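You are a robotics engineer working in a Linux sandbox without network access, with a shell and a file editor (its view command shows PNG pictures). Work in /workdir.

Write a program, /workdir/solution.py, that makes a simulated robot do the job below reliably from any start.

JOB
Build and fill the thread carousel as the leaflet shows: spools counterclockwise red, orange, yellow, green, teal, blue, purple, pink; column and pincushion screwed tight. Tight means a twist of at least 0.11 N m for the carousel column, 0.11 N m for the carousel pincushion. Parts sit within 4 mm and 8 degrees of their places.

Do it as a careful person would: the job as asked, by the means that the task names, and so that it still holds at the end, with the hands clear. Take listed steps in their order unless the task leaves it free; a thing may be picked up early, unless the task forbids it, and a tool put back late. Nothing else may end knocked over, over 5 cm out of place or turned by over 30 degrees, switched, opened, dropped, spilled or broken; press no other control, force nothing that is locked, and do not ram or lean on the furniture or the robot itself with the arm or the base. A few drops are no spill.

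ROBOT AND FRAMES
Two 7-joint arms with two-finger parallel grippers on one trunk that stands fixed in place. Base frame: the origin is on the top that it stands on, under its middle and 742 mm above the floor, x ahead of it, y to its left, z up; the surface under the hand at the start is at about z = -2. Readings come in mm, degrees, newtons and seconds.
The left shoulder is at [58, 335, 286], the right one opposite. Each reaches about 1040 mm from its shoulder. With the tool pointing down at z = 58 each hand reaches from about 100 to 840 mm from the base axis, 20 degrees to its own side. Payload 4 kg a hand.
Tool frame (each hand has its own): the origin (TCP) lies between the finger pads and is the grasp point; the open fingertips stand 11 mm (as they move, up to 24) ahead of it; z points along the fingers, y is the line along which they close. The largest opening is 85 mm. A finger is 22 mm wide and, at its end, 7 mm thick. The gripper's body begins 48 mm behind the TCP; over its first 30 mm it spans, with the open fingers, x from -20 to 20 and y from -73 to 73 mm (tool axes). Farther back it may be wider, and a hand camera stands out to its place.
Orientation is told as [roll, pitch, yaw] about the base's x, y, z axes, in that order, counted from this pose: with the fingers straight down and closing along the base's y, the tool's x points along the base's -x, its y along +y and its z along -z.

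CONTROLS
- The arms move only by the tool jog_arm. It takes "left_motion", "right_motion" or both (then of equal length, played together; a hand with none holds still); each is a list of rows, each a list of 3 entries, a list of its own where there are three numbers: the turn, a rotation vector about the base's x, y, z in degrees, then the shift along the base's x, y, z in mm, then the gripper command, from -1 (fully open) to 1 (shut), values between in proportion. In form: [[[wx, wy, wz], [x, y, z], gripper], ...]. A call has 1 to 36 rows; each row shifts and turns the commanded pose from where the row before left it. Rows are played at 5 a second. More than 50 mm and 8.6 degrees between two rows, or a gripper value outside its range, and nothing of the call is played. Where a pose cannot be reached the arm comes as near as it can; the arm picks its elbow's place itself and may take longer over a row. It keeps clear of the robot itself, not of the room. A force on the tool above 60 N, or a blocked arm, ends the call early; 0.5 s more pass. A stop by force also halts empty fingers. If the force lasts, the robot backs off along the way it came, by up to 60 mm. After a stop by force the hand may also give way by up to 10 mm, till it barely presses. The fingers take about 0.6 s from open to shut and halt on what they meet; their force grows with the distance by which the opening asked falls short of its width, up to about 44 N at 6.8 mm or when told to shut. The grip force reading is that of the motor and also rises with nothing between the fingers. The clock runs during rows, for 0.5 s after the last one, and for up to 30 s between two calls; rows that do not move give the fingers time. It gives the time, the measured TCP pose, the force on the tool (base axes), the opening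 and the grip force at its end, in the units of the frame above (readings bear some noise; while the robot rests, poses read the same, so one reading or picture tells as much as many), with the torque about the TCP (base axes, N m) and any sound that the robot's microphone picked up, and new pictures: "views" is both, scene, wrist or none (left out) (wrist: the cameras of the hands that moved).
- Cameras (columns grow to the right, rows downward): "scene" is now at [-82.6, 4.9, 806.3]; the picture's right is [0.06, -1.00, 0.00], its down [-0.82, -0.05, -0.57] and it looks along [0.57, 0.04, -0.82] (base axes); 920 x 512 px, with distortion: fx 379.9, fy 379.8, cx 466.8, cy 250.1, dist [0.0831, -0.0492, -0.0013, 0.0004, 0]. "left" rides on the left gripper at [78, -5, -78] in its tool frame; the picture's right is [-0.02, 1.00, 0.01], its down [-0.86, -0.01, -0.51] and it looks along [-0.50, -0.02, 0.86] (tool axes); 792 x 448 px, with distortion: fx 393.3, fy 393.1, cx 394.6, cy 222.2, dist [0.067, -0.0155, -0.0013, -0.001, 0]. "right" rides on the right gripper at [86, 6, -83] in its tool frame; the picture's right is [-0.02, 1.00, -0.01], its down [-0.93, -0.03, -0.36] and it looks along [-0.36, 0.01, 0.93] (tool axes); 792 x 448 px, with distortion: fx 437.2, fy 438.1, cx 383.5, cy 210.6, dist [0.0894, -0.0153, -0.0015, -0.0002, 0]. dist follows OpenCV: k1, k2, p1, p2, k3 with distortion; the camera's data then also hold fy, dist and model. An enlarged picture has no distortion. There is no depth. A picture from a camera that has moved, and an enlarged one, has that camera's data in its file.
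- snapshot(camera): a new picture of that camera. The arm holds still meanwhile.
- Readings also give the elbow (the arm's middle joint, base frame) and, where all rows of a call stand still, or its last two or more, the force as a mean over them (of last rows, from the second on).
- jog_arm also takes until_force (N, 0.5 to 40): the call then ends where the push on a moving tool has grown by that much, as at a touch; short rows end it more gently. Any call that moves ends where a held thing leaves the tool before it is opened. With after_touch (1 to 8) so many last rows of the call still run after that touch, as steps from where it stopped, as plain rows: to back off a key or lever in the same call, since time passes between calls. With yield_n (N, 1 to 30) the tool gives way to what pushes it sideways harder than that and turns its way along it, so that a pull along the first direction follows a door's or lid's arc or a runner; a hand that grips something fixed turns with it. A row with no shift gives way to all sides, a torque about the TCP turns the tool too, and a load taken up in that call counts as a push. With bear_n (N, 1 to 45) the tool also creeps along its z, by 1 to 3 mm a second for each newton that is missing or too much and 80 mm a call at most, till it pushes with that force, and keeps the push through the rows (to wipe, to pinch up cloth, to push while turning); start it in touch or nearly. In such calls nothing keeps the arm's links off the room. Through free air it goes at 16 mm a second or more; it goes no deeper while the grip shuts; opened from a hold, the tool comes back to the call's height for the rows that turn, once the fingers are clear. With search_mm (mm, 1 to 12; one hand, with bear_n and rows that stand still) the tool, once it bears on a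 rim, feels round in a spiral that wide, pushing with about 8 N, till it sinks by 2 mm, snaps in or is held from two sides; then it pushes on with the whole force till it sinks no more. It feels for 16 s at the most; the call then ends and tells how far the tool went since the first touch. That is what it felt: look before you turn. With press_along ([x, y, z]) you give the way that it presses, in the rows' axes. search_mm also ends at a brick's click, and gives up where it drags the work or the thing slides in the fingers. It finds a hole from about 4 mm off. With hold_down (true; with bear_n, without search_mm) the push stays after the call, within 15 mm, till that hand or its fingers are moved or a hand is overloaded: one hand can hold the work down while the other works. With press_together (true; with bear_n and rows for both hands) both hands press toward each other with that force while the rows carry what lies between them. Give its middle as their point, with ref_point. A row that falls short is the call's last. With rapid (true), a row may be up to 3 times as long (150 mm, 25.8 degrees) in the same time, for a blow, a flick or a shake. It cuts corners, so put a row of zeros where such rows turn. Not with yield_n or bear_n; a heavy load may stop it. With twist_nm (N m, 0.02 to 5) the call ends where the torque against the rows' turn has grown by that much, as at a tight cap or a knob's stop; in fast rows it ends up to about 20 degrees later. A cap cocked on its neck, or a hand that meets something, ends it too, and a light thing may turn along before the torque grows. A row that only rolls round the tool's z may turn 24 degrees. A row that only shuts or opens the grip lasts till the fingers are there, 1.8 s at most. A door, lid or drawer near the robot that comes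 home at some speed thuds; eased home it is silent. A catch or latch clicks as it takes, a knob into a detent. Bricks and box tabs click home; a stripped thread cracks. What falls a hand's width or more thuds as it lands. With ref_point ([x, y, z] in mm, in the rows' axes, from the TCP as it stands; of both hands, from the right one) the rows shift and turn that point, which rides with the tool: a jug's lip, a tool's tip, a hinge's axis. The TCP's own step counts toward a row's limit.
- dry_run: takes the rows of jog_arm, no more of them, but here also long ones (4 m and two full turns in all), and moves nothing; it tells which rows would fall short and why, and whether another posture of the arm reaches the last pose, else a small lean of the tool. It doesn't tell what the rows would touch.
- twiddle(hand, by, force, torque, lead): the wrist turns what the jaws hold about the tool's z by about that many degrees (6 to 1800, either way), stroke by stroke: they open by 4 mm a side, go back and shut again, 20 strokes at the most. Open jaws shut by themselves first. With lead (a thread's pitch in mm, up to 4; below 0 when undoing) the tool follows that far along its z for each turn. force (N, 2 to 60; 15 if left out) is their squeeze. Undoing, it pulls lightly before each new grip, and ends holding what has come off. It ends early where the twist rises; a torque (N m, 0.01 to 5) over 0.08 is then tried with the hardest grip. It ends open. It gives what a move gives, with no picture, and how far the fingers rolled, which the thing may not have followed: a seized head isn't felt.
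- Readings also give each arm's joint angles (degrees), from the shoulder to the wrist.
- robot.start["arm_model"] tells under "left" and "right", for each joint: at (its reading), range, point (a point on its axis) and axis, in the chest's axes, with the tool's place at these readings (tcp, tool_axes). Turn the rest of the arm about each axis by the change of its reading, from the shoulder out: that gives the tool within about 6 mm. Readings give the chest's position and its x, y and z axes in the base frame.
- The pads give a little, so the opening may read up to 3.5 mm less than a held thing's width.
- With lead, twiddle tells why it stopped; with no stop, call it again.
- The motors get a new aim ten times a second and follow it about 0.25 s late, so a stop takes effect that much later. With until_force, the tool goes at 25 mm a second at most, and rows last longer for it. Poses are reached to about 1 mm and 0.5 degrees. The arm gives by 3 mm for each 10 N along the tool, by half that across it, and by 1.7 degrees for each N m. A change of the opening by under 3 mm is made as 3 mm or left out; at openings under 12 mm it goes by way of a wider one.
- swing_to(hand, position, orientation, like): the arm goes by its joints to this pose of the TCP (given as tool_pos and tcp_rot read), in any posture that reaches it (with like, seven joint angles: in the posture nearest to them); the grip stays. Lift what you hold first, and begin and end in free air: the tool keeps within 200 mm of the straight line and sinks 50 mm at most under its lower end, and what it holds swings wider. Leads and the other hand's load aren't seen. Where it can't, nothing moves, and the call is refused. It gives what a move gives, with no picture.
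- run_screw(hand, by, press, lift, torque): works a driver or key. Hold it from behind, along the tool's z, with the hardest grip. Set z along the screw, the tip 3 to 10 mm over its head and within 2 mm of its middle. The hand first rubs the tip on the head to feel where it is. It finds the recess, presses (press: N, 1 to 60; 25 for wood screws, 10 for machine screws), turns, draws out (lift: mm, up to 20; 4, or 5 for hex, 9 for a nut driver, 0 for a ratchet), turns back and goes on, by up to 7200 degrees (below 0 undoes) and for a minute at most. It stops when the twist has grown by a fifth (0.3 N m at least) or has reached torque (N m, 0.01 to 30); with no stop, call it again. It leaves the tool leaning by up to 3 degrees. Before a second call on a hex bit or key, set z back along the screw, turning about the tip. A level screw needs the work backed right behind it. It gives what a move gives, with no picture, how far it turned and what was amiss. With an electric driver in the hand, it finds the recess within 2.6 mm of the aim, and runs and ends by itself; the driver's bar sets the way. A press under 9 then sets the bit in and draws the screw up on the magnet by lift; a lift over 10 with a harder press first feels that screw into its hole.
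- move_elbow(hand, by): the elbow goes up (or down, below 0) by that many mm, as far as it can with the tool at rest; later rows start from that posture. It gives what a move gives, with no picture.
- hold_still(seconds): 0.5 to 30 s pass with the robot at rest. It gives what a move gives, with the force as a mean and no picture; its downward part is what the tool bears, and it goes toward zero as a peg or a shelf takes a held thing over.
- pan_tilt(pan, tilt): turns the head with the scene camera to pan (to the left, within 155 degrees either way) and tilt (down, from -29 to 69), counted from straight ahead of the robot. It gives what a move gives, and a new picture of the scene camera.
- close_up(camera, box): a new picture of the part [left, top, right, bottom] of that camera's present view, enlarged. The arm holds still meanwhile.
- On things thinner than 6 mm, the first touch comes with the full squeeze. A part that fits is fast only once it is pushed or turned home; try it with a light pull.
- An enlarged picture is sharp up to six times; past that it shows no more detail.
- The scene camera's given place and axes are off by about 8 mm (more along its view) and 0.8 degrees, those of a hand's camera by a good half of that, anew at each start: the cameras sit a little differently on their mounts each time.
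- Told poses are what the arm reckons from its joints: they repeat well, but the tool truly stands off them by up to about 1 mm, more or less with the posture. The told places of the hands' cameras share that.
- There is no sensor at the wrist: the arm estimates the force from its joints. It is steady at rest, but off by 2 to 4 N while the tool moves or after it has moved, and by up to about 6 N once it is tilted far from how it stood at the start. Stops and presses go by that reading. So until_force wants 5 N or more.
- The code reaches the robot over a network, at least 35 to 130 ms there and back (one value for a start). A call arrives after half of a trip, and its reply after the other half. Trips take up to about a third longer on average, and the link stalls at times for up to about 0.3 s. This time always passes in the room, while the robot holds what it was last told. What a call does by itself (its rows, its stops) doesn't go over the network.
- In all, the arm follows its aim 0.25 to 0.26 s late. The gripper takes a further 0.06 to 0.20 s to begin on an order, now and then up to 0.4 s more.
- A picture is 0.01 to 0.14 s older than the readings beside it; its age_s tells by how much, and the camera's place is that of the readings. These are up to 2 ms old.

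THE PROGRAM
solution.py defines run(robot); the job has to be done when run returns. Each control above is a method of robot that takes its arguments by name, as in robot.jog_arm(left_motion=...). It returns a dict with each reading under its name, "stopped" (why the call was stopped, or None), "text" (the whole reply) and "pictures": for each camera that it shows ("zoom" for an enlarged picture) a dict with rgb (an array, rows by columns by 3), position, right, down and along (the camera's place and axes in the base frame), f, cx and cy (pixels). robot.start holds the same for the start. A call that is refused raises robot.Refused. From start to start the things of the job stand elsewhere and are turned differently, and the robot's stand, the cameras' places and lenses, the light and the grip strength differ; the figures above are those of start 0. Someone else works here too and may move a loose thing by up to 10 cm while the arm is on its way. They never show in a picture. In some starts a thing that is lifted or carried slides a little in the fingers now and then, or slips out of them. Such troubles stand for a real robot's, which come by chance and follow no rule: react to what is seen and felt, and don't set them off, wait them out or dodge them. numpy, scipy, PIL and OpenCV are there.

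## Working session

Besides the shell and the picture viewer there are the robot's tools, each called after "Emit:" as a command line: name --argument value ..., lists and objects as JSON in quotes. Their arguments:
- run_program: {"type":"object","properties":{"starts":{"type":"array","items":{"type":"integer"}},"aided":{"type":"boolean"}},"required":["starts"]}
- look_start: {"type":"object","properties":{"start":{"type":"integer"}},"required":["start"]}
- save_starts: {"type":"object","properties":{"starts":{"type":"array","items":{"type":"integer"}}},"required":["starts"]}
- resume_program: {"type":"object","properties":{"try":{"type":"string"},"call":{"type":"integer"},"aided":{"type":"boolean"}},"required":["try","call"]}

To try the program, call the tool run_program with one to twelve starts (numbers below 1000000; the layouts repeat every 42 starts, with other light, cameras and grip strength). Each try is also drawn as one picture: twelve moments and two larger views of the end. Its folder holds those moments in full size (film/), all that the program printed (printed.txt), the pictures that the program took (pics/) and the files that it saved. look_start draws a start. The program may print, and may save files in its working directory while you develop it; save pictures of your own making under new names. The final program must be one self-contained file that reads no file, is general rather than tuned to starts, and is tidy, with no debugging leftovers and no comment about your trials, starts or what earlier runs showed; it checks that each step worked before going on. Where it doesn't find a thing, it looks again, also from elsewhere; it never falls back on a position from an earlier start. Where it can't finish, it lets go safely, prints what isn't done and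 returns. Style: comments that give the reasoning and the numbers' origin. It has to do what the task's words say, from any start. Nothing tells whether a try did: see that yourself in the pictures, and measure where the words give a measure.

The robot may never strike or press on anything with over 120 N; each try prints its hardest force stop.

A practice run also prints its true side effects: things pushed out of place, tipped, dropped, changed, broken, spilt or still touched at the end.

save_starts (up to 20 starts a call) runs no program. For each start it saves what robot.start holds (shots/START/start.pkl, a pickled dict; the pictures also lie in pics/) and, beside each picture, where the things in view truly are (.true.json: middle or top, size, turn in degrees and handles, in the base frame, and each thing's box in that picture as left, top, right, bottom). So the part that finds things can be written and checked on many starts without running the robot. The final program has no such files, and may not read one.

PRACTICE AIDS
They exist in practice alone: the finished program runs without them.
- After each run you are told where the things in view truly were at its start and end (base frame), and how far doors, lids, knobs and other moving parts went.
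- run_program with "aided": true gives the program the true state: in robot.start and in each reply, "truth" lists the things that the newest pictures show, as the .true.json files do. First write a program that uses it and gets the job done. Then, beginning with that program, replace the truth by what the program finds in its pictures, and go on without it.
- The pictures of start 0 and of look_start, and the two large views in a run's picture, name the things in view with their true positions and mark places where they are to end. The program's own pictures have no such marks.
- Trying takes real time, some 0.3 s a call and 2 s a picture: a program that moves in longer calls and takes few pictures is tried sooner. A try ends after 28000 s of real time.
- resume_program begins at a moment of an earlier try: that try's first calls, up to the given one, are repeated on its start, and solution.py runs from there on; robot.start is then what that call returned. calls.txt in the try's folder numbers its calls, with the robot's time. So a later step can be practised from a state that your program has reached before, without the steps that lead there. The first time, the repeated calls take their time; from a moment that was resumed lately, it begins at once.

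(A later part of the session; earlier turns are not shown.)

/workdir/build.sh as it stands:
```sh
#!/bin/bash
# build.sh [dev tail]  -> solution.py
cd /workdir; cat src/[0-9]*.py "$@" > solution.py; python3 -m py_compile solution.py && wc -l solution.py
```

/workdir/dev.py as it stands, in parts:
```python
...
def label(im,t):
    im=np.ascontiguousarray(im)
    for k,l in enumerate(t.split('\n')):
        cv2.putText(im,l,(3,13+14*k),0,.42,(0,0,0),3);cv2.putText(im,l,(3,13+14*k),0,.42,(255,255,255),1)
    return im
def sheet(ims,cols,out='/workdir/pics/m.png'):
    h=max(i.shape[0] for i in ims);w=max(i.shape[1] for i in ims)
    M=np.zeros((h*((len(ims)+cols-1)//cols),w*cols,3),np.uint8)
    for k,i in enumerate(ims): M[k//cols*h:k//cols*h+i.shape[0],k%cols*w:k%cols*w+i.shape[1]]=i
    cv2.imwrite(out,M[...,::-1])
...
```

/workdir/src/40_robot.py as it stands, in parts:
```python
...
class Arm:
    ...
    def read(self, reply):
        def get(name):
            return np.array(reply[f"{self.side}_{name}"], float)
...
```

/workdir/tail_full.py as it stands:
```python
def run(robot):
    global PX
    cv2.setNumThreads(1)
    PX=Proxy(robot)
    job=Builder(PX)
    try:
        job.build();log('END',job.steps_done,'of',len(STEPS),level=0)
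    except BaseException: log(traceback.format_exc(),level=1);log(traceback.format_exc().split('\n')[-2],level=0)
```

Emit:
run_program --starts '[30,31,32,33,34,35,36,37,38,39]'

```text
start 30: the program ran to its end; ended at 1267 s after 577 calls; force stops 0; side effects: none; picture: runs/036_start30/film.png
truly, at the start (base frame, mm): carousel base middle [495.0, 81.0, 45.0], turned 14.0 degrees; bearing ring middle [628.0, -162.0, 14.0], turned -136.0 degrees; large turntable middle [437.0, -237.0, 28.0], turned -22.0 degrees; carousel spool middle [586.0, 263.0, 30.0], turned 73.0 degrees; carousel spool middle [439.0, 230.0, 30.0], turned 160.0 degrees; carousel spool middle [513.0, 309.0, 30.0], turned -74.0 degrees; carousel spool middle [600.0, 198.0, 30.0], turned 73.0 degrees; carousel spool middle [600.0, -81.0, 30.0], turned 18.0 degrees; carousel spool middle [359.0, 255.0, 30.0], turned -96.0 degrees; carousel spool middle [608.0, 331.0, 30.0], turned -147.0 degrees; carousel spool middle [571.0, 398.0, 30.0], turned -158.0 degrees; small turntable middle [419.0, 406.0, 22.0], turned 15.0 degrees; carousel bobbin middle [629.0, -21.0, 14.0], turned -109.0 degrees; carousel thimble middle [371.0, 157.0, 19.0], turned -134.0 degrees; carousel bobbin middle [452.0, -74.0, 14.0], turned 139.0 degrees; carousel thimble middle [360.0, 97.0, 19.0], turned -164.0 degrees
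truly, at the end (base frame, mm): carousel base middle [496.0, 81.0, 45.0], turned 10.0 degrees; large turntable middle [496.0, 81.0, 60.0], turned 6.0 degrees; carousel spool middle [539.0, 134.0, 71.0], turned 58.0 degrees; carousel spool middle [489.0, 149.0, 71.0], turned 148.0 degrees; carousel spool middle [444.0, 124.0, 71.0], turned -87.0 degrees; carousel spool middle [428.0, 75.0, 71.0], turned 21.0 degrees; carousel spool middle [453.0, 29.0, 71.0], turned 16.0 degrees; carousel spool middle [503.0, 14.0, 71.0], turned -118.0 degrees; carousel spool middle [549.0, 38.0, 71.0], turned -158.0 degrees; carousel spool middle [564.0, 88.0, 71.0], turned 129.0 degrees; small turntable middle [496.0, 81.0, 135.0], turned -35.0 degrees; carousel bobbin middle [456.0, 62.0, 135.0], turned -89.0 degrees; carousel thimble middle [492.0, 38.0, 140.0], turned 123.0 degrees; carousel bobbin middle [499.0, 125.0, 135.0], turned 125.0 degrees; carousel thimble middle [535.0, 100.0, 140.0], turned -107.0 degrees; carousel bobbin middle [531.0, 56.0, 135.0], turned -75.0 degrees

start 31: the program ran to its end; ended at 1460 s after 631 calls; force stops 0; side effects: none; picture: runs/036_start31/film.png
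truly, at the start (base frame, mm): carousel base middle [436.0, -35.0, 39.0], turned 122.0 degrees; bearing ring middle [498.0, -183.0, 7.0], turned 8.0 degrees; large turntable middle [606.0, -266.0, 21.0], turned 32.0 degrees; carousel spool middle [417.0, 226.0, 23.0], turned 107.0 degrees; carousel spool middle [289.0, 79.0, 23.0], turned 0.0 degrees; carousel spool middle [357.0, 325.0, 23.0], turned -77.0 degrees; carousel spool middle [519.0, 132.0, 23.0], turned 158.0 degrees; carousel spool middle [412.0, -162.0, 23.0], turned -4.0 degrees; carousel spool middle [376.0, 152.0, 23.0], turned -81.0 degrees; carousel spool middle [256.0, 45.0, 23.0], turned 89.0 degrees; carousel spool middle [410.0, 124.0, 23.0], turned -14.0 degrees; small turntable middle [226.0, 230.0, 15.0], turned -17.0 degrees; carousel bobbin middle [712.0, -126.0, 7.0], turned 171.0 degrees; carousel thimble middle [154.0, 101.0, 1.0], turned 131.0 degrees; carousel bobbin middle [663.0, -110.0, 7.0], turned 161.0 degrees; carousel thimble middle [312.0, 297.0, 12.0], turned -108.0 degrees
truly, at the end (base frame, mm): carousel base middle [436.0, -35.0, 39.0], turned 117.0 degrees; bearing ring middle [436.0, -35.0, 27.0], turned 13.0 degrees; large turntable middle [435.0, -35.0, 53.0], turned 55.0 degrees; carousel spool middle [474.0, 21.0, 64.0], turned 83.0 degrees; carousel spool middle [423.0, 32.0, 64.0], turned -33.0 degrees; carousel spool middle [380.0, 4.0, 64.0], turned 180.0 degrees; carousel spool middle [369.0, -47.0, 64.0], turned 114.0 degrees; carousel spool middle [397.0, -91.0, 64.0], turned -7.0 degrees; carousel spool middle [448.0, -101.0, 64.0], turned -105.0 degrees; carousel spool middle [491.0, -73.0, 64.0], turned 135.0 degrees; carousel spool middle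 [502.0, -22.0, 64.0], turned -38.0 degrees; small turntable middle [435.0, -35.0, 128.0], turned -54.0 degrees; carousel bobbin middle [461.0, -70.0, 128.0], turned 136.0 degrees; carousel thimble middle [479.0, -30.0, 133.0], turned -95.0 degrees; carousel bobbin middle [392.0, -39.0, 128.0], turned 176.0 degrees; carousel thimble middle [417.0, -75.0, 133.0], turned -114.0 degrees

start 32: the program ran to its end; ended at 1262 s after 542 calls; force stops 0; side effects: none; picture: runs/036_start32/film.png
truly, at the start (base frame, mm): carousel base middle [450.0, 120.0, 47.0], turned 69.0 degrees; bearing ring middle [608.0, -125.0, 16.0], turned 165.0 degrees; large turntable middle [475.0, -190.0, 30.0], turned -106.0 degrees; carousel spool middle [599.0, 308.0, 32.0], turned 94.0 degrees; carousel spool middle [628.0, 495.0, 14.0], turned -33.0 degrees; carousel spool middle [524.0, 449.0, 32.0], turned 91.0 degrees; carousel spool middle [570.0, 403.0, 32.0], turned 156.0 degrees; carousel spool middle [488.0, 351.0, 32.0], turned -112.0 degrees; carousel spool middle [592.0, -25.0, 32.0], turned 7.0 degrees; carousel spool middle [618.0, 90.0, 32.0], turned 75.0 degrees; carousel spool middle [560.0, 345.0, 32.0], turned 24.0 degrees; small turntable middle [383.0, 377.0, 24.0], turned -82.0 degrees; carousel bobbin middle [315.0, 140.0, 10.0], turned 101.0 degrees; carousel thimble middle [431.0, -64.0, 21.0], turned -24.0 degrees; carousel bobbin middle [584.0, -279.0, 16.0], turned -148.0 degrees; carousel thimble middle [351.0, 227.0, 21.0], turned -151.0 degrees
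truly, at the end (base frame, mm): carousel base middle [450.0, 121.0, 47.0], turned 65.0 degrees; large turntable middle [450.0, 121.0, 62.0], turned -79.0 degrees; carousel spool middle [488.0, 177.0, 73.0], turned 72.0 degrees; carousel spool middle [437.0, 187.0, 73.0], turned -125.0 degrees; carousel spool middle [393.0, 159.0, 73.0], turned 63.0 degrees; carousel spool middle [383.0, 108.0, 73.0], turned 74.0 degrees; carousel spool middle [411.0, 65.0, 73.0], turned -154.0 degrees; carousel spool middle [463.0, 54.0, 73.0], turned 4.0 degrees; carousel spool middle [505.0, 82.0, 73.0], turned 81.0 degrees; carousel spool middle [516.0, 133.0, 73.0], turned -39.0 degrees; small turntable middle [450.0, 121.0, 137.0], turned -128.0 degrees; carousel bobbin middle [493.0, 115.0, 137.0], turned 60.0 degrees; carousel thimble middle [476.0, 155.0, 142.0], turned -9.0 degrees; carousel bobbin middle [423.0, 86.0, 137.0], turned -113.0 degrees; carousel thimble middle [407.0, 127.0, 142.0], turned 105.0 degrees; carousel bobbin middle [433.0, 161.0, 137.0], turned 103.0 degrees

start 33: the program ran to its end; ended at 1330 s after 598 calls; force stops 0; side effects: none; picture: runs/036_start33/film.png
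truly, at the start (base frame, mm): carousel base middle [481.0, 44.0, 47.0], turned 169.0 degrees; bearing ring middle [644.0, -424.0, 6.0], turned 101.0 degrees; large turntable middle [442.0, -296.0, 30.0], turned 13.0 degrees; carousel spool middle [567.0, 181.0, 32.0], turned 3.0 degrees; carousel spool middle [624.0, 21.0, 32.0], turned 43.0 degrees; carousel spool middle [635.0, 51.0, 32.0], turned -46.0 degrees; carousel spool middle [640.0, 353.0, 32.0], turned -75.0 degrees; carousel spool middle [546.0, 324.0, 32.0], turned -151.0 degrees; carousel spool middle [503.0, 175.0, 32.0], turned 157.0 degrees; carousel spool middle [569.0, 354.0, 32.0], turned 73.0 degrees; carousel spool middle [619.0, 240.0, 32.0], turned 102.0 degrees; small turntable middle [429.0, 310.0, 24.0], turned -20.0 degrees; carousel bobbin middle [533.0, -223.0, 16.0], turned -134.0 degrees; carousel thimble middle [369.0, 114.0, 21.0], turned -1.0 degrees; carousel bobbin middle [506.0, -186.0, 16.0], turned -78.0 degrees; carousel thimble middle [428.0, -138.0, 21.0], turned -72.0 degrees
truly, at the end (base frame, mm): carousel base middle [481.0, 44.0, 47.0], turned 168.0 degrees; large turntable middle [481.0, 44.0, 62.0], turned 49.0 degrees; carousel spool middle [526.0, 95.0, 73.0], turned -7.0 degrees; carousel spool middle [477.0, 111.0, 73.0], turned 73.0 degrees; carousel spool middle [430.0, 89.0, 73.0], turned -28.0 degrees; carousel spool middle [414.0, 39.0, 73.0], turned -140.0 degrees; carousel spool middle [437.0, -7.0, 73.0], turned 159.0 degrees; carousel spool middle [486.0, -24.0, 73.0], turned 158.0 degrees; carousel spool middle [533.0, -1.0, 73.0], turned 56.0 degrees; carousel spool middle [549.0, 49.0, 73.0], turned 41.0 degrees; small turntable middle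 [482.0, 44.0, 137.0], turned -49.0 degrees; carousel bobbin middle [439.0, 36.0, 137.0], turned -94.0 degrees; carousel thimble middle [467.0, 3.0, 142.0], turned 6.0 degrees; carousel bobbin middle [510.0, 12.0, 137.0], turned -52.0 degrees; carousel thimble middle [453.0, 77.0, 142.0], turned 29.0 degrees; carousel bobbin middle [496.0, 86.0, 137.0], turned 165.0 degrees

start 34: the program ran to its end; ended at 1650 s after 653 calls; force stops 0; side effects: none; picture: runs/036_start34/film.png
truly, at the start (base frame, mm): carousel base middle [467.0, -97.0, 45.0], turned 102.0 degrees; bearing ring middle [781.0, -224.0, 14.0], turned -43.0 degrees; large turntable middle [672.0, -279.0, 28.0], turned 152.0 degrees; carousel spool middle [444.0, 89.0, 30.0], turned -121.0 degrees; carousel spool middle [322.0, 237.0, 30.0], turned -41.0 degrees; carousel spool middle [335.0, 143.0, 30.0], turned 30.0 degrees; carousel spool middle [313.0, 41.0, 30.0], turned -76.0 degrees; carousel spool middle [569.0, 84.0, 30.0], turned -96.0 degrees; carousel spool middle [392.0, 106.0, 30.0], turned -143.0 degrees; carousel spool middle [418.0, 198.0, 30.0], turned 10.0 degrees; carousel spool middle [667.0, 50.0, 13.0], turned 124.0 degrees; small turntable middle [223.0, 158.0, 22.0], turned -69.0 degrees; carousel bobbin middle [547.0, -222.0, 14.0], turned 94.0 degrees; carousel thimble middle [252.0, 62.0, 19.0], turned 55.0 degrees; carousel bobbin middle [524.0, -266.0, 14.0], turned 119.0 degrees; carousel thimble middle [381.0, 68.0, 19.0], turned 55.0 degrees
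truly, at the end (base frame, mm): carousel base middle [470.0, -96.0, 45.0], turned 97.0 degrees; bearing ring middle [470.0, -96.0, 34.0], turned -40.0 degrees; large turntable middle [470.0, -97.0, 60.0], turned 169.0 degrees; carousel spool middle [527.0, -59.0, 71.0], turned -136.0 degrees; carousel spool middle [483.0, -30.0, 71.0], turned -96.0 degrees; carousel spool middle [433.0, -40.0, 71.0], turned 0.0 degrees; carousel spool middle [404.0, -83.0, 71.0], turned -101.0 degrees; carousel spool middle [414.0, -134.0, 71.0], turned -71.0 degrees; carousel spool middle [457.0, -164.0, 71.0], turned 173.0 degrees; carousel spool middle [508.0, -153.0, 71.0], turned -25.0 degrees; carousel spool middle [537.0, -110.0, 71.0], turned -176.0 degrees; small turntable middle [470.0, -96.0, 135.0], turned -115.0 degrees; carousel bobbin middle [444.0, -61.0, 135.0], turned 90.0 degrees; carousel thimble middle [488.0, -57.0, 140.0], turned 51.0 degrees; carousel bobbin middle [513.0, -93.0, 135.0], turned 143.0 degrees; carousel thimble middle [426.0, -100.0, 140.0], turned 11.0 degrees

start 35: the program ran to its end; ended at 1283 s after 570 calls; force stops 0; side effects: none; picture: runs/036_start35/film.png
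truly, at the start (base frame, mm): carousel base middle [487.0, -105.0, 40.0], turned 82.0 degrees; bearing ring middle [592.0, -454.0, 9.0], turned -44.0 degrees; large turntable middle [468.0, -364.0, 23.0], turned -123.0 degrees; carousel spool middle [384.0, 125.0, 25.0], turned 72.0 degrees; carousel spool middle [543.0, 59.0, 25.0], turned -61.0 degrees; carousel spool middle [486.0, 69.0, 25.0], turned 126.0 degrees; carousel spool middle [602.0, 232.0, 25.0], turned -3.0 degrees; carousel spool middle [612.0, 57.0, 25.0], turned 159.0 degrees; carousel spool middle [447.0, 103.0, 25.0], turned -115.0 degrees; carousel spool middle [501.0, 145.0, 25.0], turned 155.0 degrees; carousel spool middle [542.0, 225.0, 25.0], turned 162.0 degrees; small turntable middle [392.0, 258.0, 17.0], turned 19.0 degrees; carousel bobbin middle [540.0, -187.0, 9.0], turned -95.0 degrees; carousel thimble middle [452.0, -232.0, 14.0], turned -144.0 degrees; carousel bobbin middle [369.0, -190.0, 9.0], turned 128.0 degrees; carousel thimble middle [675.0, 28.0, 2.0], turned 75.0 degrees
truly, at the end (base frame, mm): carousel base middle [487.0, -105.0, 40.0], turned 80.0 degrees; large turntable middle [487.0, -105.0, 55.0], turned -96.0 degrees; carousel spool middle [540.0, -62.0, 66.0], turned 51.0 degrees; carousel spool middle [494.0, -38.0, 66.0], turned -83.0 degrees; carousel spool middle [444.0, -52.0, 66.0], turned 124.0 degrees; carousel spool middle [419.0, -98.0, 66.0], turned -75.0 degrees; carousel spool middle [434.0, -148.0, 66.0], turned 124.0 degrees; carousel spool middle [480.0, -173.0, 66.0], turned -137.0 degrees; carousel spool middle [530.0, -158.0, 66.0], turned 154.0 degrees; carousel spool middle [555.0, -112.0, 66.0], turned 91.0 degrees; small turntable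 middle [487.0, -105.0, 130.0], turned -13.0 degrees; carousel bobbin middle [530.0, -115.0, 130.0], turned -79.0 degrees; carousel thimble middle [444.0, -96.0, 135.0], turned -164.0 degrees; carousel bobbin middle [457.0, -137.0, 130.0], turned 146.0 degrees; carousel thimble middle [500.0, -147.0, 135.0], turned 131.0 degrees; carousel bobbin middle [474.0, -64.0, 130.0], turned -72.0 degrees

start 36: the program ran to its end; ended at 2043 s after 831 calls; force stops 0; side effects: none; picture: runs/036_start36/film.png
truly, at the start (base frame, mm): carousel base middle [515.0, -64.0, 46.0], turned 103.0 degrees; bearing ring middle [626.0, -436.0, 14.0], turned -169.0 degrees; large turntable middle [424.0, -317.0, 28.0], turned 178.0 degrees; carousel spool middle [387.0, -38.0, 30.0], turned 154.0 degrees; carousel spool middle [421.0, 144.0, 30.0], turned -1.0 degrees; carousel spool middle [536.0, 124.0, 30.0], turned 85.0 degrees; carousel spool middle [666.0, -66.0, 30.0], turned -99.0 degrees; carousel spool middle [673.0, 283.0, 30.0], turned 78.0 degrees; carousel spool middle [721.0, 164.0, 13.0], turned 92.0 degrees; carousel spool middle [642.0, 86.0, 30.0], turned -143.0 degrees; carousel spool middle [703.0, -34.0, 13.0], turned 77.0 degrees; small turntable middle [510.0, 362.0, 19.0], turned -30.0 degrees; carousel bobbin middle [639.0, -273.0, 14.0], turned -138.0 degrees; carousel thimble middle [574.0, 158.0, 19.0], turned -114.0 degrees; carousel bobbin middle [625.0, -226.0, 14.0], turned 104.0 degrees; carousel thimble middle [391.0, 313.0, 7.0], turned 77.0 degrees
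truly, at the end (base frame, mm): carousel base middle [515.0, -63.0, 46.0], turned 99.0 degrees; large turntable middle [515.0, -63.0, 60.0], turned -149.0 degrees; carousel spool middle [573.0, -28.0, 71.0], turned 140.0 degrees; carousel spool middle [532.0, 3.0, 71.0], turned -45.0 degrees; carousel spool middle [480.0, -5.0, 71.0], turned 71.0 degrees; carousel spool middle [449.0, -47.0, 71.0], turned -83.0 degrees; carousel spool middle [457.0, -98.0, 71.0], turned 2.0 degrees; carousel spool middle [499.0, -129.0, 71.0], turned -91.0 degrees; carousel spool middle [550.0, -121.0, 71.0], turned -146.0 degrees; carousel spool middle [581.0, -80.0, 71.0], turned -13.0 degrees; small turntable middle [515.0, -63.0, 135.0], turned -93.0 degrees; carousel bobbin middle [554.0, -44.0, 135.0], turned -122.0 degrees; carousel thimble middle [518.0, -20.0, 140.0], turned 173.0 degrees; carousel bobbin middle [479.0, -39.0, 135.0], turned 75.0 degrees; carousel thimble middle [552.0, -87.0, 140.0], turned -106.0 degrees; carousel bobbin middle [513.0, -107.0, 135.0], turned -130.0 degrees

start 37: the program ran to its end; ended at 1865 s after 769 calls; force stops 0; side effects: none; picture: runs/036_start37/film.png
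truly, at the start (base frame, mm): carousel base middle [519.0, 13.0, 45.0], turned -131.0 degrees; bearing ring middle [628.0, -371.0, 14.0], turned -85.0 degrees; large turntable middle [447.0, -277.0, 28.0], turned -24.0 degrees; carousel spool middle [357.0, 35.0, 30.0], turned 18.0 degrees; carousel spool middle [602.0, 129.0, 30.0], turned -164.0 degrees; carousel spool middle [601.0, 257.0, 30.0], turned -156.0 degrees; carousel spool middle [372.0, 173.0, 30.0], turned 12.0 degrees; carousel spool middle [498.0, 149.0, 30.0], turned 169.0 degrees; carousel spool middle [540.0, 203.0, 30.0], turned -151.0 degrees; carousel spool middle [387.0, 74.0, 30.0], turned 149.0 degrees; carousel spool middle [686.0, 209.0, 13.0], turned -90.0 degrees; small turntable middle [439.0, 348.0, 22.0], turned -161.0 degrees; carousel bobbin middle [427.0, -123.0, 14.0], turned 176.0 degrees; carousel thimble middle [341.0, -91.0, 7.0], turned 89.0 degrees; carousel bobbin middle [640.0, -37.0, 14.0], turned 63.0 degrees; carousel thimble middle [619.0, 296.0, 19.0], turned -103.0 degrees
truly, at the end (base frame, mm): carousel base middle [519.0, 13.0, 45.0], turned -136.0 degrees; large turntable middle [519.0, 13.0, 60.0], turned 3.0 degrees; carousel spool middle [564.0, 64.0, 71.0], turned -4.0 degrees; carousel spool middle [516.0, 81.0, 71.0], turned -175.0 degrees; carousel spool middle [469.0, 59.0, 71.0], turned 166.0 degrees; carousel spool middle [451.0, 10.0, 71.0], turned -31.0 degrees; carousel spool middle [474.0, -37.0, 71.0], turned 156.0 degrees; carousel spool middle [523.0, -54.0, 71.0], turned -176.0 degrees; carousel spool middle [570.0, -32.0, 71.0], turned 175.0 degrees; carousel spool middle [588.0, 17.0, 71.0], turned 111.0 degrees; small turntable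 middle [519.0, 13.0, 135.0], turned 151.0 degrees; carousel bobbin middle [556.0, 36.0, 135.0], turned -119.0 degrees; carousel thimble middle [557.0, -7.0, 140.0], turned -14.0 degrees; carousel bobbin middle [520.0, -30.0, 135.0], turned 91.0 degrees; carousel thimble middle [481.0, -9.0, 140.0], turned -67.0 degrees; carousel bobbin middle [481.0, 34.0, 135.0], turned 177.0 degrees

start 38: the program ran to its end; ended at 1208 s after 524 calls; force stops 0; side effects: none; picture: runs/036_start38/film.png
truly, at the start (base frame, mm): carousel base middle [511.0, -40.0, 41.0], turned 101.0 degrees; bearing ring middle [697.0, -415.0, 8.0], turned 145.0 degrees; large turntable middle [502.0, -351.0, 24.0], turned 57.0 degrees; carousel spool middle [479.0, 110.0, 26.0], turned -33.0 degrees; carousel spool middle [623.0, 289.0, 26.0], turned 92.0 degrees; carousel spool middle [515.0, 275.0, 26.0], turned 109.0 degrees; carousel spool middle [578.0, 100.0, 26.0], turned -91.0 degrees; carousel spool middle [365.0, 57.0, 26.0], turned -110.0 degrees; carousel spool middle [663.0, -170.0, 26.0], turned -119.0 degrees; carousel spool middle [629.0, 112.0, 26.0], turned -63.0 degrees; carousel spool middle [614.0, 181.0, 26.0], turned 22.0 degrees; small turntable middle [358.0, 258.0, 18.0], turned 55.0 degrees; carousel bobbin middle [398.0, -88.0, 10.0], turned 102.0 degrees; carousel thimble middle [582.0, -225.0, 15.0], turned 16.0 degrees; carousel bobbin middle [403.0, -231.0, 10.0], turned 27.0 degrees; carousel thimble middle [498.0, 56.0, 15.0], turned -118.0 degrees
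truly, at the end (base frame, mm): carousel base middle [511.0, -40.0, 41.0], turned 97.0 degrees; large turntable middle [512.0, -39.0, 56.0], turned 93.0 degrees; carousel spool middle [557.0, 12.0, 67.0], turned -44.0 degrees; carousel spool middle [507.0, 29.0, 67.0], turned 59.0 degrees; carousel spool middle [461.0, 6.0, 67.0], turned 95.0 degrees; carousel spool middle [444.0, -43.0, 67.0], turned -83.0 degrees; carousel spool middle [466.0, -90.0, 67.0], turned -114.0 degrees; carousel spool middle [515.0, -107.0, 67.0], turned -113.0 degrees; carousel spool middle [562.0, -84.0, 67.0], turned -55.0 degrees; carousel spool middle [579.0, -35.0, 67.0], turned -31.0 degrees; small turntable middle [512.0, -39.0, 131.0], turned 17.0 degrees; carousel bobbin middle [553.0, -26.0, 131.0], turned 69.0 degrees; carousel thimble middle [521.0, 3.0, 136.0], turned 82.0 degrees; carousel bobbin middle [502.0, -82.0, 131.0], turned 34.0 degrees; carousel thimble middle [544.0, -69.0, 136.0], turned 168.0 degrees; carousel bobbin middle [480.0, -10.0, 131.0], turned 1.0 degrees

start 39: the program ran to its end; ended at 1666 s after 707 calls; force stops 0; side effects: none; picture: runs/036_start39/film.png
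truly, at the start (base frame, mm): carousel base middle [448.0, 31.0, 43.0], turned 36.0 degrees; bearing ring middle [603.0, -280.0, 11.0], turned -50.0 degrees; large turntable middle [445.0, -239.0, 25.0], turned -147.0 degrees; carousel spool middle [608.0, 204.0, 27.0], turned 28.0 degrees; carousel spool middle [505.0, 154.0, 27.0], turned 52.0 degrees; carousel spool middle [665.0, 372.0, 27.0], turned -177.0 degrees; carousel spool middle [710.0, 136.0, 10.0], turned -99.0 degrees; carousel spool middle [407.0, 221.0, 27.0], turned 143.0 degrees; carousel spool middle [663.0, 203.0, 27.0], turned 88.0 degrees; carousel spool middle [591.0, 372.0, 27.0], turned 54.0 degrees; carousel spool middle [566.0, 258.0, 27.0], turned -132.0 degrees; small turntable middle [436.0, 410.0, 19.0], turned 17.0 degrees; carousel bobbin middle [600.0, -148.0, 11.0], turned 104.0 degrees; carousel thimble middle [653.0, 8.0, 16.0], turned 63.0 degrees; carousel bobbin middle [458.0, 197.0, 11.0], turned 77.0 degrees; carousel thimble middle [417.0, 284.0, 16.0], turned 112.0 degrees
truly, at the end (base frame, mm): carousel base middle [449.0, 31.0, 43.0], turned 32.0 degrees; large turntable middle [449.0, 31.0, 57.0], turned -120.0 degrees; carousel spool middle [514.0, 49.0, 68.0], turned 4.0 degrees; carousel spool middle [482.0, 90.0, 68.0], turned 27.0 degrees; carousel spool middle [431.0, 97.0, 68.0], turned 150.0 degrees; carousel spool middle [389.0, 65.0, 68.0], turned 174.0 degrees; carousel spool middle [384.0, 13.0, 68.0], turned 109.0 degrees; carousel spool middle [415.0, -28.0, 68.0], turned 56.0 degrees; carousel spool middle [467.0, -34.0, 68.0], turned -4.0 degrees; carousel spool middle [508.0, -3.0, 68.0], turned 144.0 degrees; small turntable middle [449.0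, 31.0, 132.0], turned -33.0 degrees; carousel bobbin middle [451.0, 75.0, 132.0], turned -180.0 degrees; carousel thimble middle [412.0, 55.0, 137.0], turned 59.0 degrees; carousel bobbin middle [410.0, 11.0, 132.0], turned 112.0 degrees; carousel thimble middle [488.0, 51.0, 137.0], turned -42.0 degrees; carousel bobbin middle [485.0, 7.0, 132.0], turned 55.0 degrees
```

```bash
cd /workdir; cp solution.py final_036.py; cp -r src src_036; wc -c runs/036*/printed.txt; ls runs/036_start30/pics | tail -4; ls runs/036_start30/pics | wc -l; ls runs/036_start30/film; cat t33.py
```

```text
0 runs/036_start30/printed.txt
0 runs/036_start31/printed.txt
0 runs/036_start32/printed.txt
0 runs/036_start33/printed.txt
0 runs/036_start34/printed.txt
0 runs/036_start35/printed.txt
0 runs/036_start36/printed.txt
0 runs/036_start37/printed.txt
0 runs/036_start38/printed.txt
0 runs/036_start39/printed.txt
0 total
610_zoom.json
610_zoom.png
628_zoom.json
628_zoom.png
346
00_0s.png
01_61s.png
02_89s.png
03_133s.png
04_202s.png
05_286s.png
06_365s.png
07_502s.png
08_761s.png
09_991s.png
10_1108s.png
11_1267s.png
exec(open('dev.py').read())
ims=[]
for d in sorted(glob.glob(f'runs/{sys.argv[1]}*')):
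    r=[r for r in recs(d[5:]) if r['tag']=='survey'][-1];b=bench_of(r);c=Pose(b.built[0].pose.p+UP*20)
    P=[pic_of(l) for l in r['pics']]
    p=best_views(P[1:7],c.p)[0]
    ims.append(label(crop(p,p.rgb,LARGE,c,260,1.75),d[5:]))
sheet(ims,5)
```

```bash
cd /workdir && cat > ends.py <<'E'
exec(open('dev.py').read())
ims=[];ims2=[]
for d in sorted(glob.glob(f'runs/{sys.argv[1]}*')):
    f=sorted(glob.glob(d+'/pics/*_zoom.png'),key=lambda f:int(f.split('/')[-1].split('_')[0]))[-1]
    ims.append(label(cv2.resize(cv2.imread(f)[...,::-1],(480,272),interpolation=cv2.INTER_AREA),d[5:]))
sheet(ims,4)
E
python3 ends.py 036
```

```text
(no output)
```

View /workdir/pics/m.png

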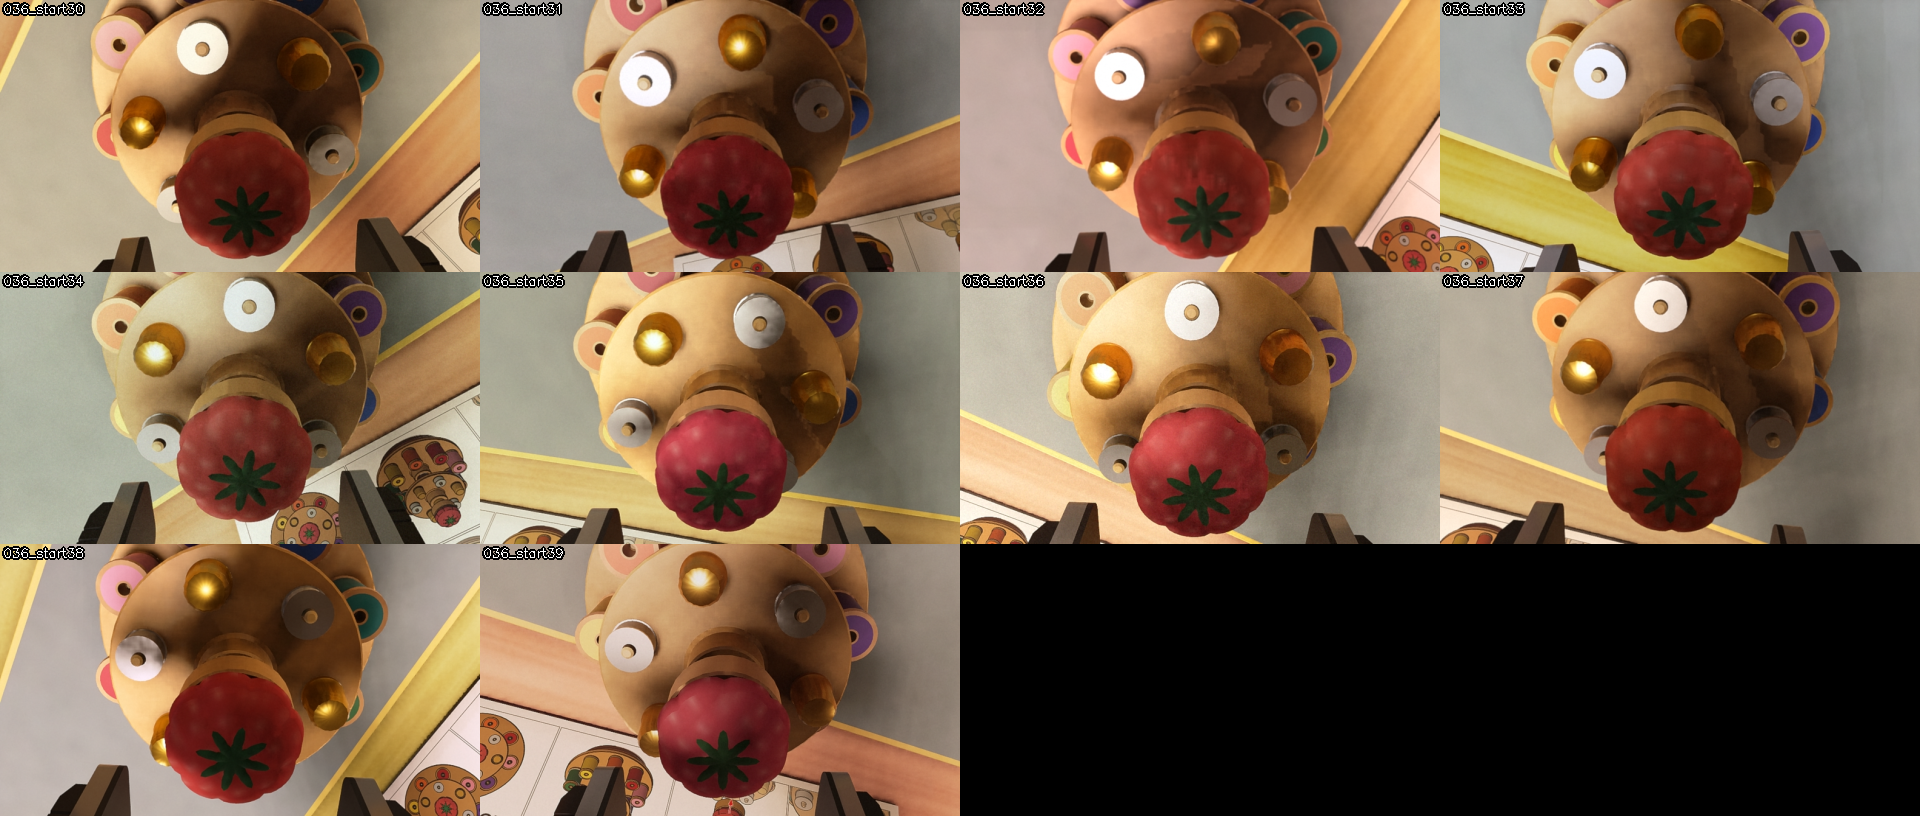

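View /workdir/runs/036_start36/film.png

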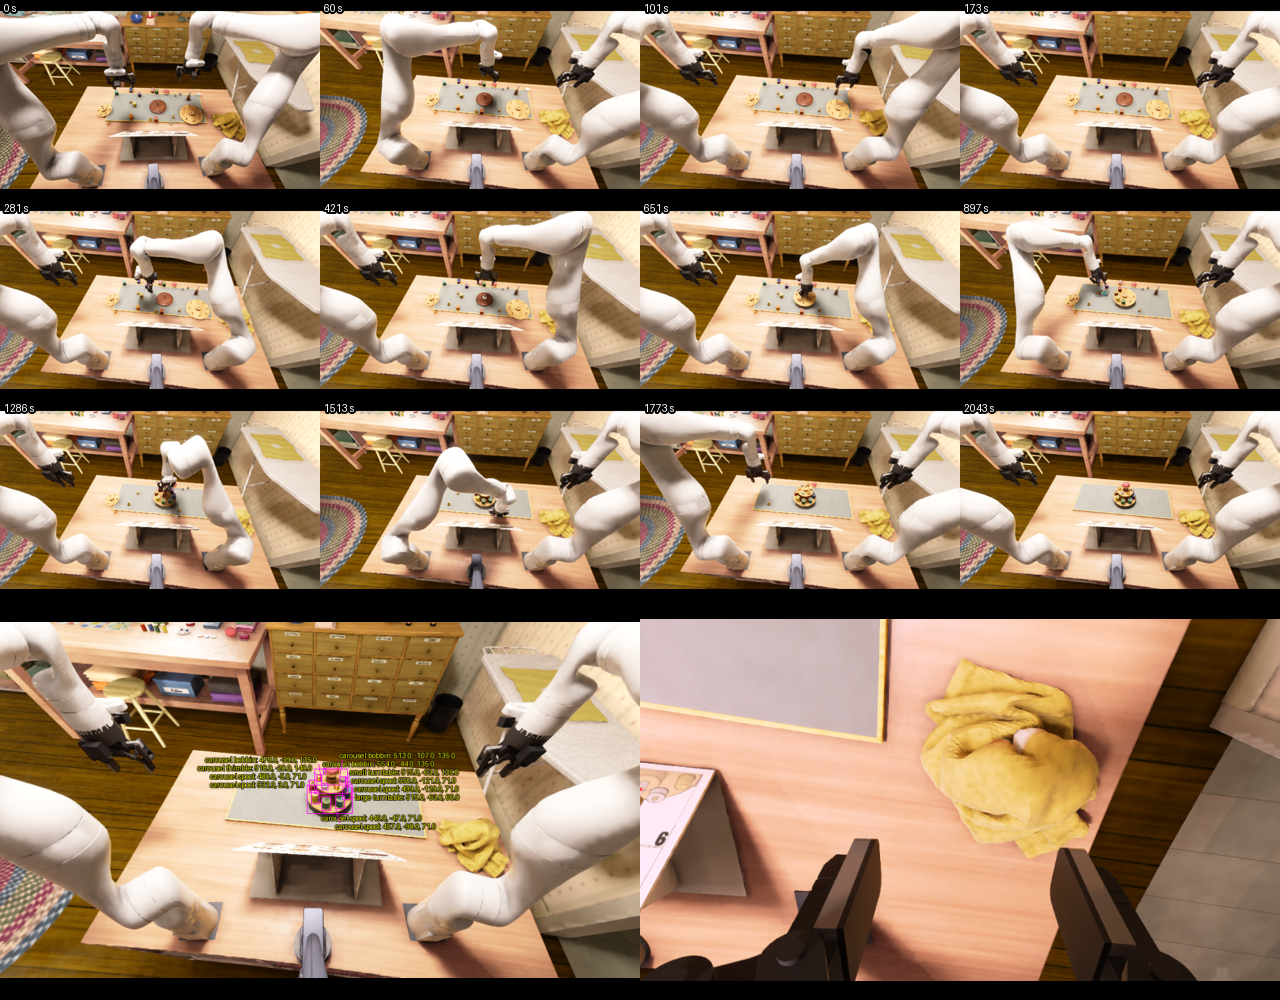

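```bash
cd /workdir && cat > ends2.py <<'E'
exec(open('dev.py').read())
import re
tops=[];tr=[];fin=[]
for d in sorted(glob.glob(f'runs/{sys.argv[1]}*')):
    C=[l.split() for l in open(d+'/calls.txt') if l[0].isdigit()]
    Z=sorted(glob.glob(d+'/pics/*_zoom.png'),key=lambda f:int(f.split('/')[-1].split('_')[0]))
    k=''.join({'close_up':'c','jog_arm':'j','twiddle':'t'}.get(c[3],'o') for c in C)
    assert k.count('c')==len(Z)
    rd=lambda i,t,s=(384,217):label(cv2.resize(cv2.imread(Z[i])[...,::-1],s,interpolation=cv2.INTER_AREA),d[9:]+' '+t)
    S=[m.start() for m in re.finditer('c{7,}',k)]
    print(d,'surveys at',[C[i][1] for i in S],'twiddles',[C[i][1] for i,x in enumerate(k) if x=='t'])
    tops.append(rd(-3,'before cushion'))
    for i in S[1:]:
        n=k[:i].count('c');tr+=[rd(n-j,f'{C[i][1]}s -{j}',(300,170)) for j in (3,2,1)]
    im=cv2.imread(sorted(glob.glob(d+'/film/*'))[-1])[...,::-1];fin.append(label(im[110:327,128:512],d[9:]))
sheet(tops+fin,5)
if tr: sheet(tr,6,'/workdir/pics/m2.png')
E
python3 ends2.py 036
```

```text
runs/036_start30 surveys at ['107.6', '322.6'] twiddles ['698.0', '761.5', '791.1', '1197.8', '1250.4']
runs/036_start31 surveys at ['114.4', '1082.6'] twiddles ['674.2', '739.1', '770.9', '1389.5', '1442.8']
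runs/036_start32 surveys at ['107.6'] twiddles ['707.1', '780.1', '809.6', '1191.4', '1244.8']
runs/036_start33 surveys at ['106.0', '219.8', '301.7'] twiddles ['756.5', '820.4', '1258.4', '1312.3']
runs/036_start34 surveys at ['115.0', '660.0'] twiddles ['1038.5', '1103.3', '1547.0', '1610.0', '1631.1']
runs/036_start35 surveys at ['105.4'] twiddles ['654.7', '727.5', '756.2', '1212.6', '1266.5']
runs/036_start36 surveys at ['103.6', '405.0', '814.0', '1767.7'] twiddles ['1285.6', '1349.3', '1972.7', '2026.3']
runs/036_start37 surveys at ['106.6', '303.7', '515.9', '587.7', '798.4'] twiddles ['1260.7', '1321.2', '1349.5', '1793.3', '1847.5']
runs/036_start38 surveys at ['109.5'] twiddles ['686.7', '752.2', '1136.7', '1189.8']
runs/036_start39 surveys at ['108.9', '856.1', '983.0', '1136.2'] twiddles ['709.6', '769.9', '802.6', '1560.0', '1621.4', '1644.8']
```

View /workdir/pics/m.png

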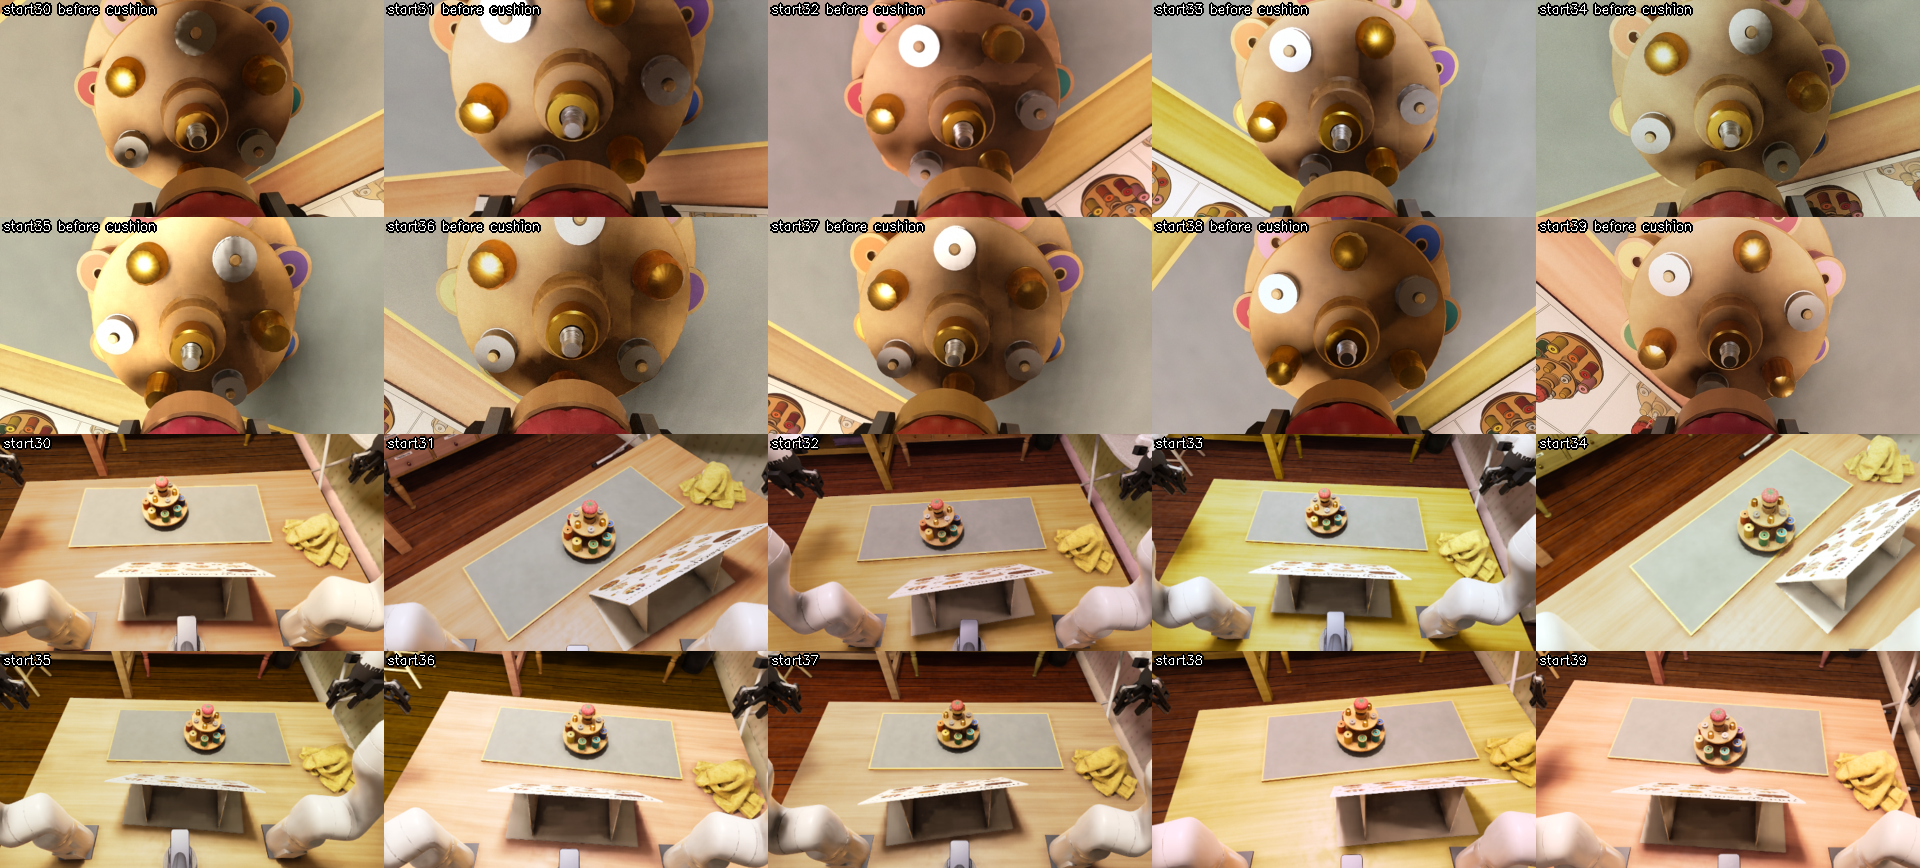

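View /workdir/pics/m2.png

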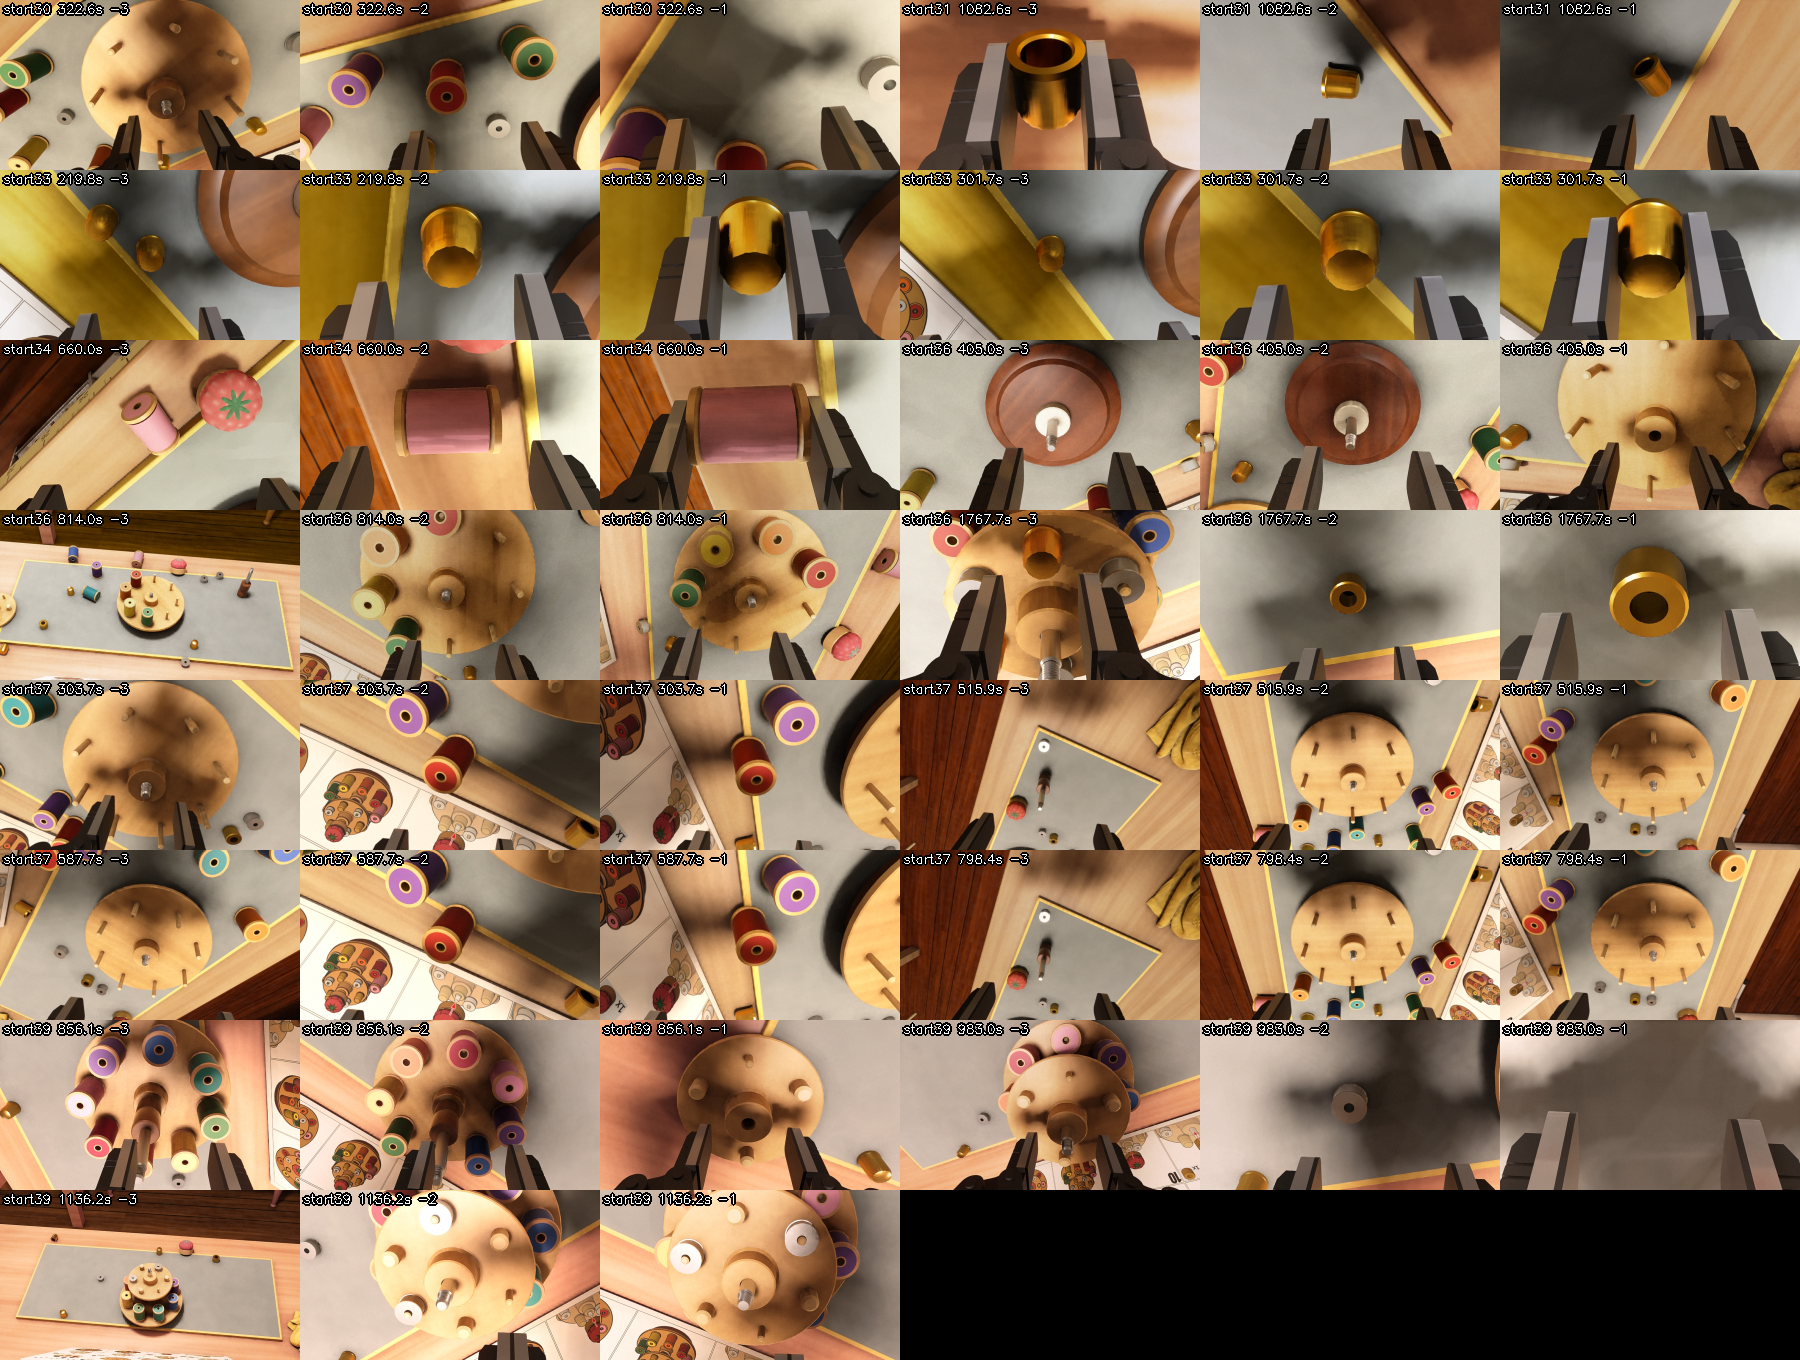

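```bash
cd /workdir; ./build.sh devlib.py tail_full.py
```

```text
2121 solution.py
```

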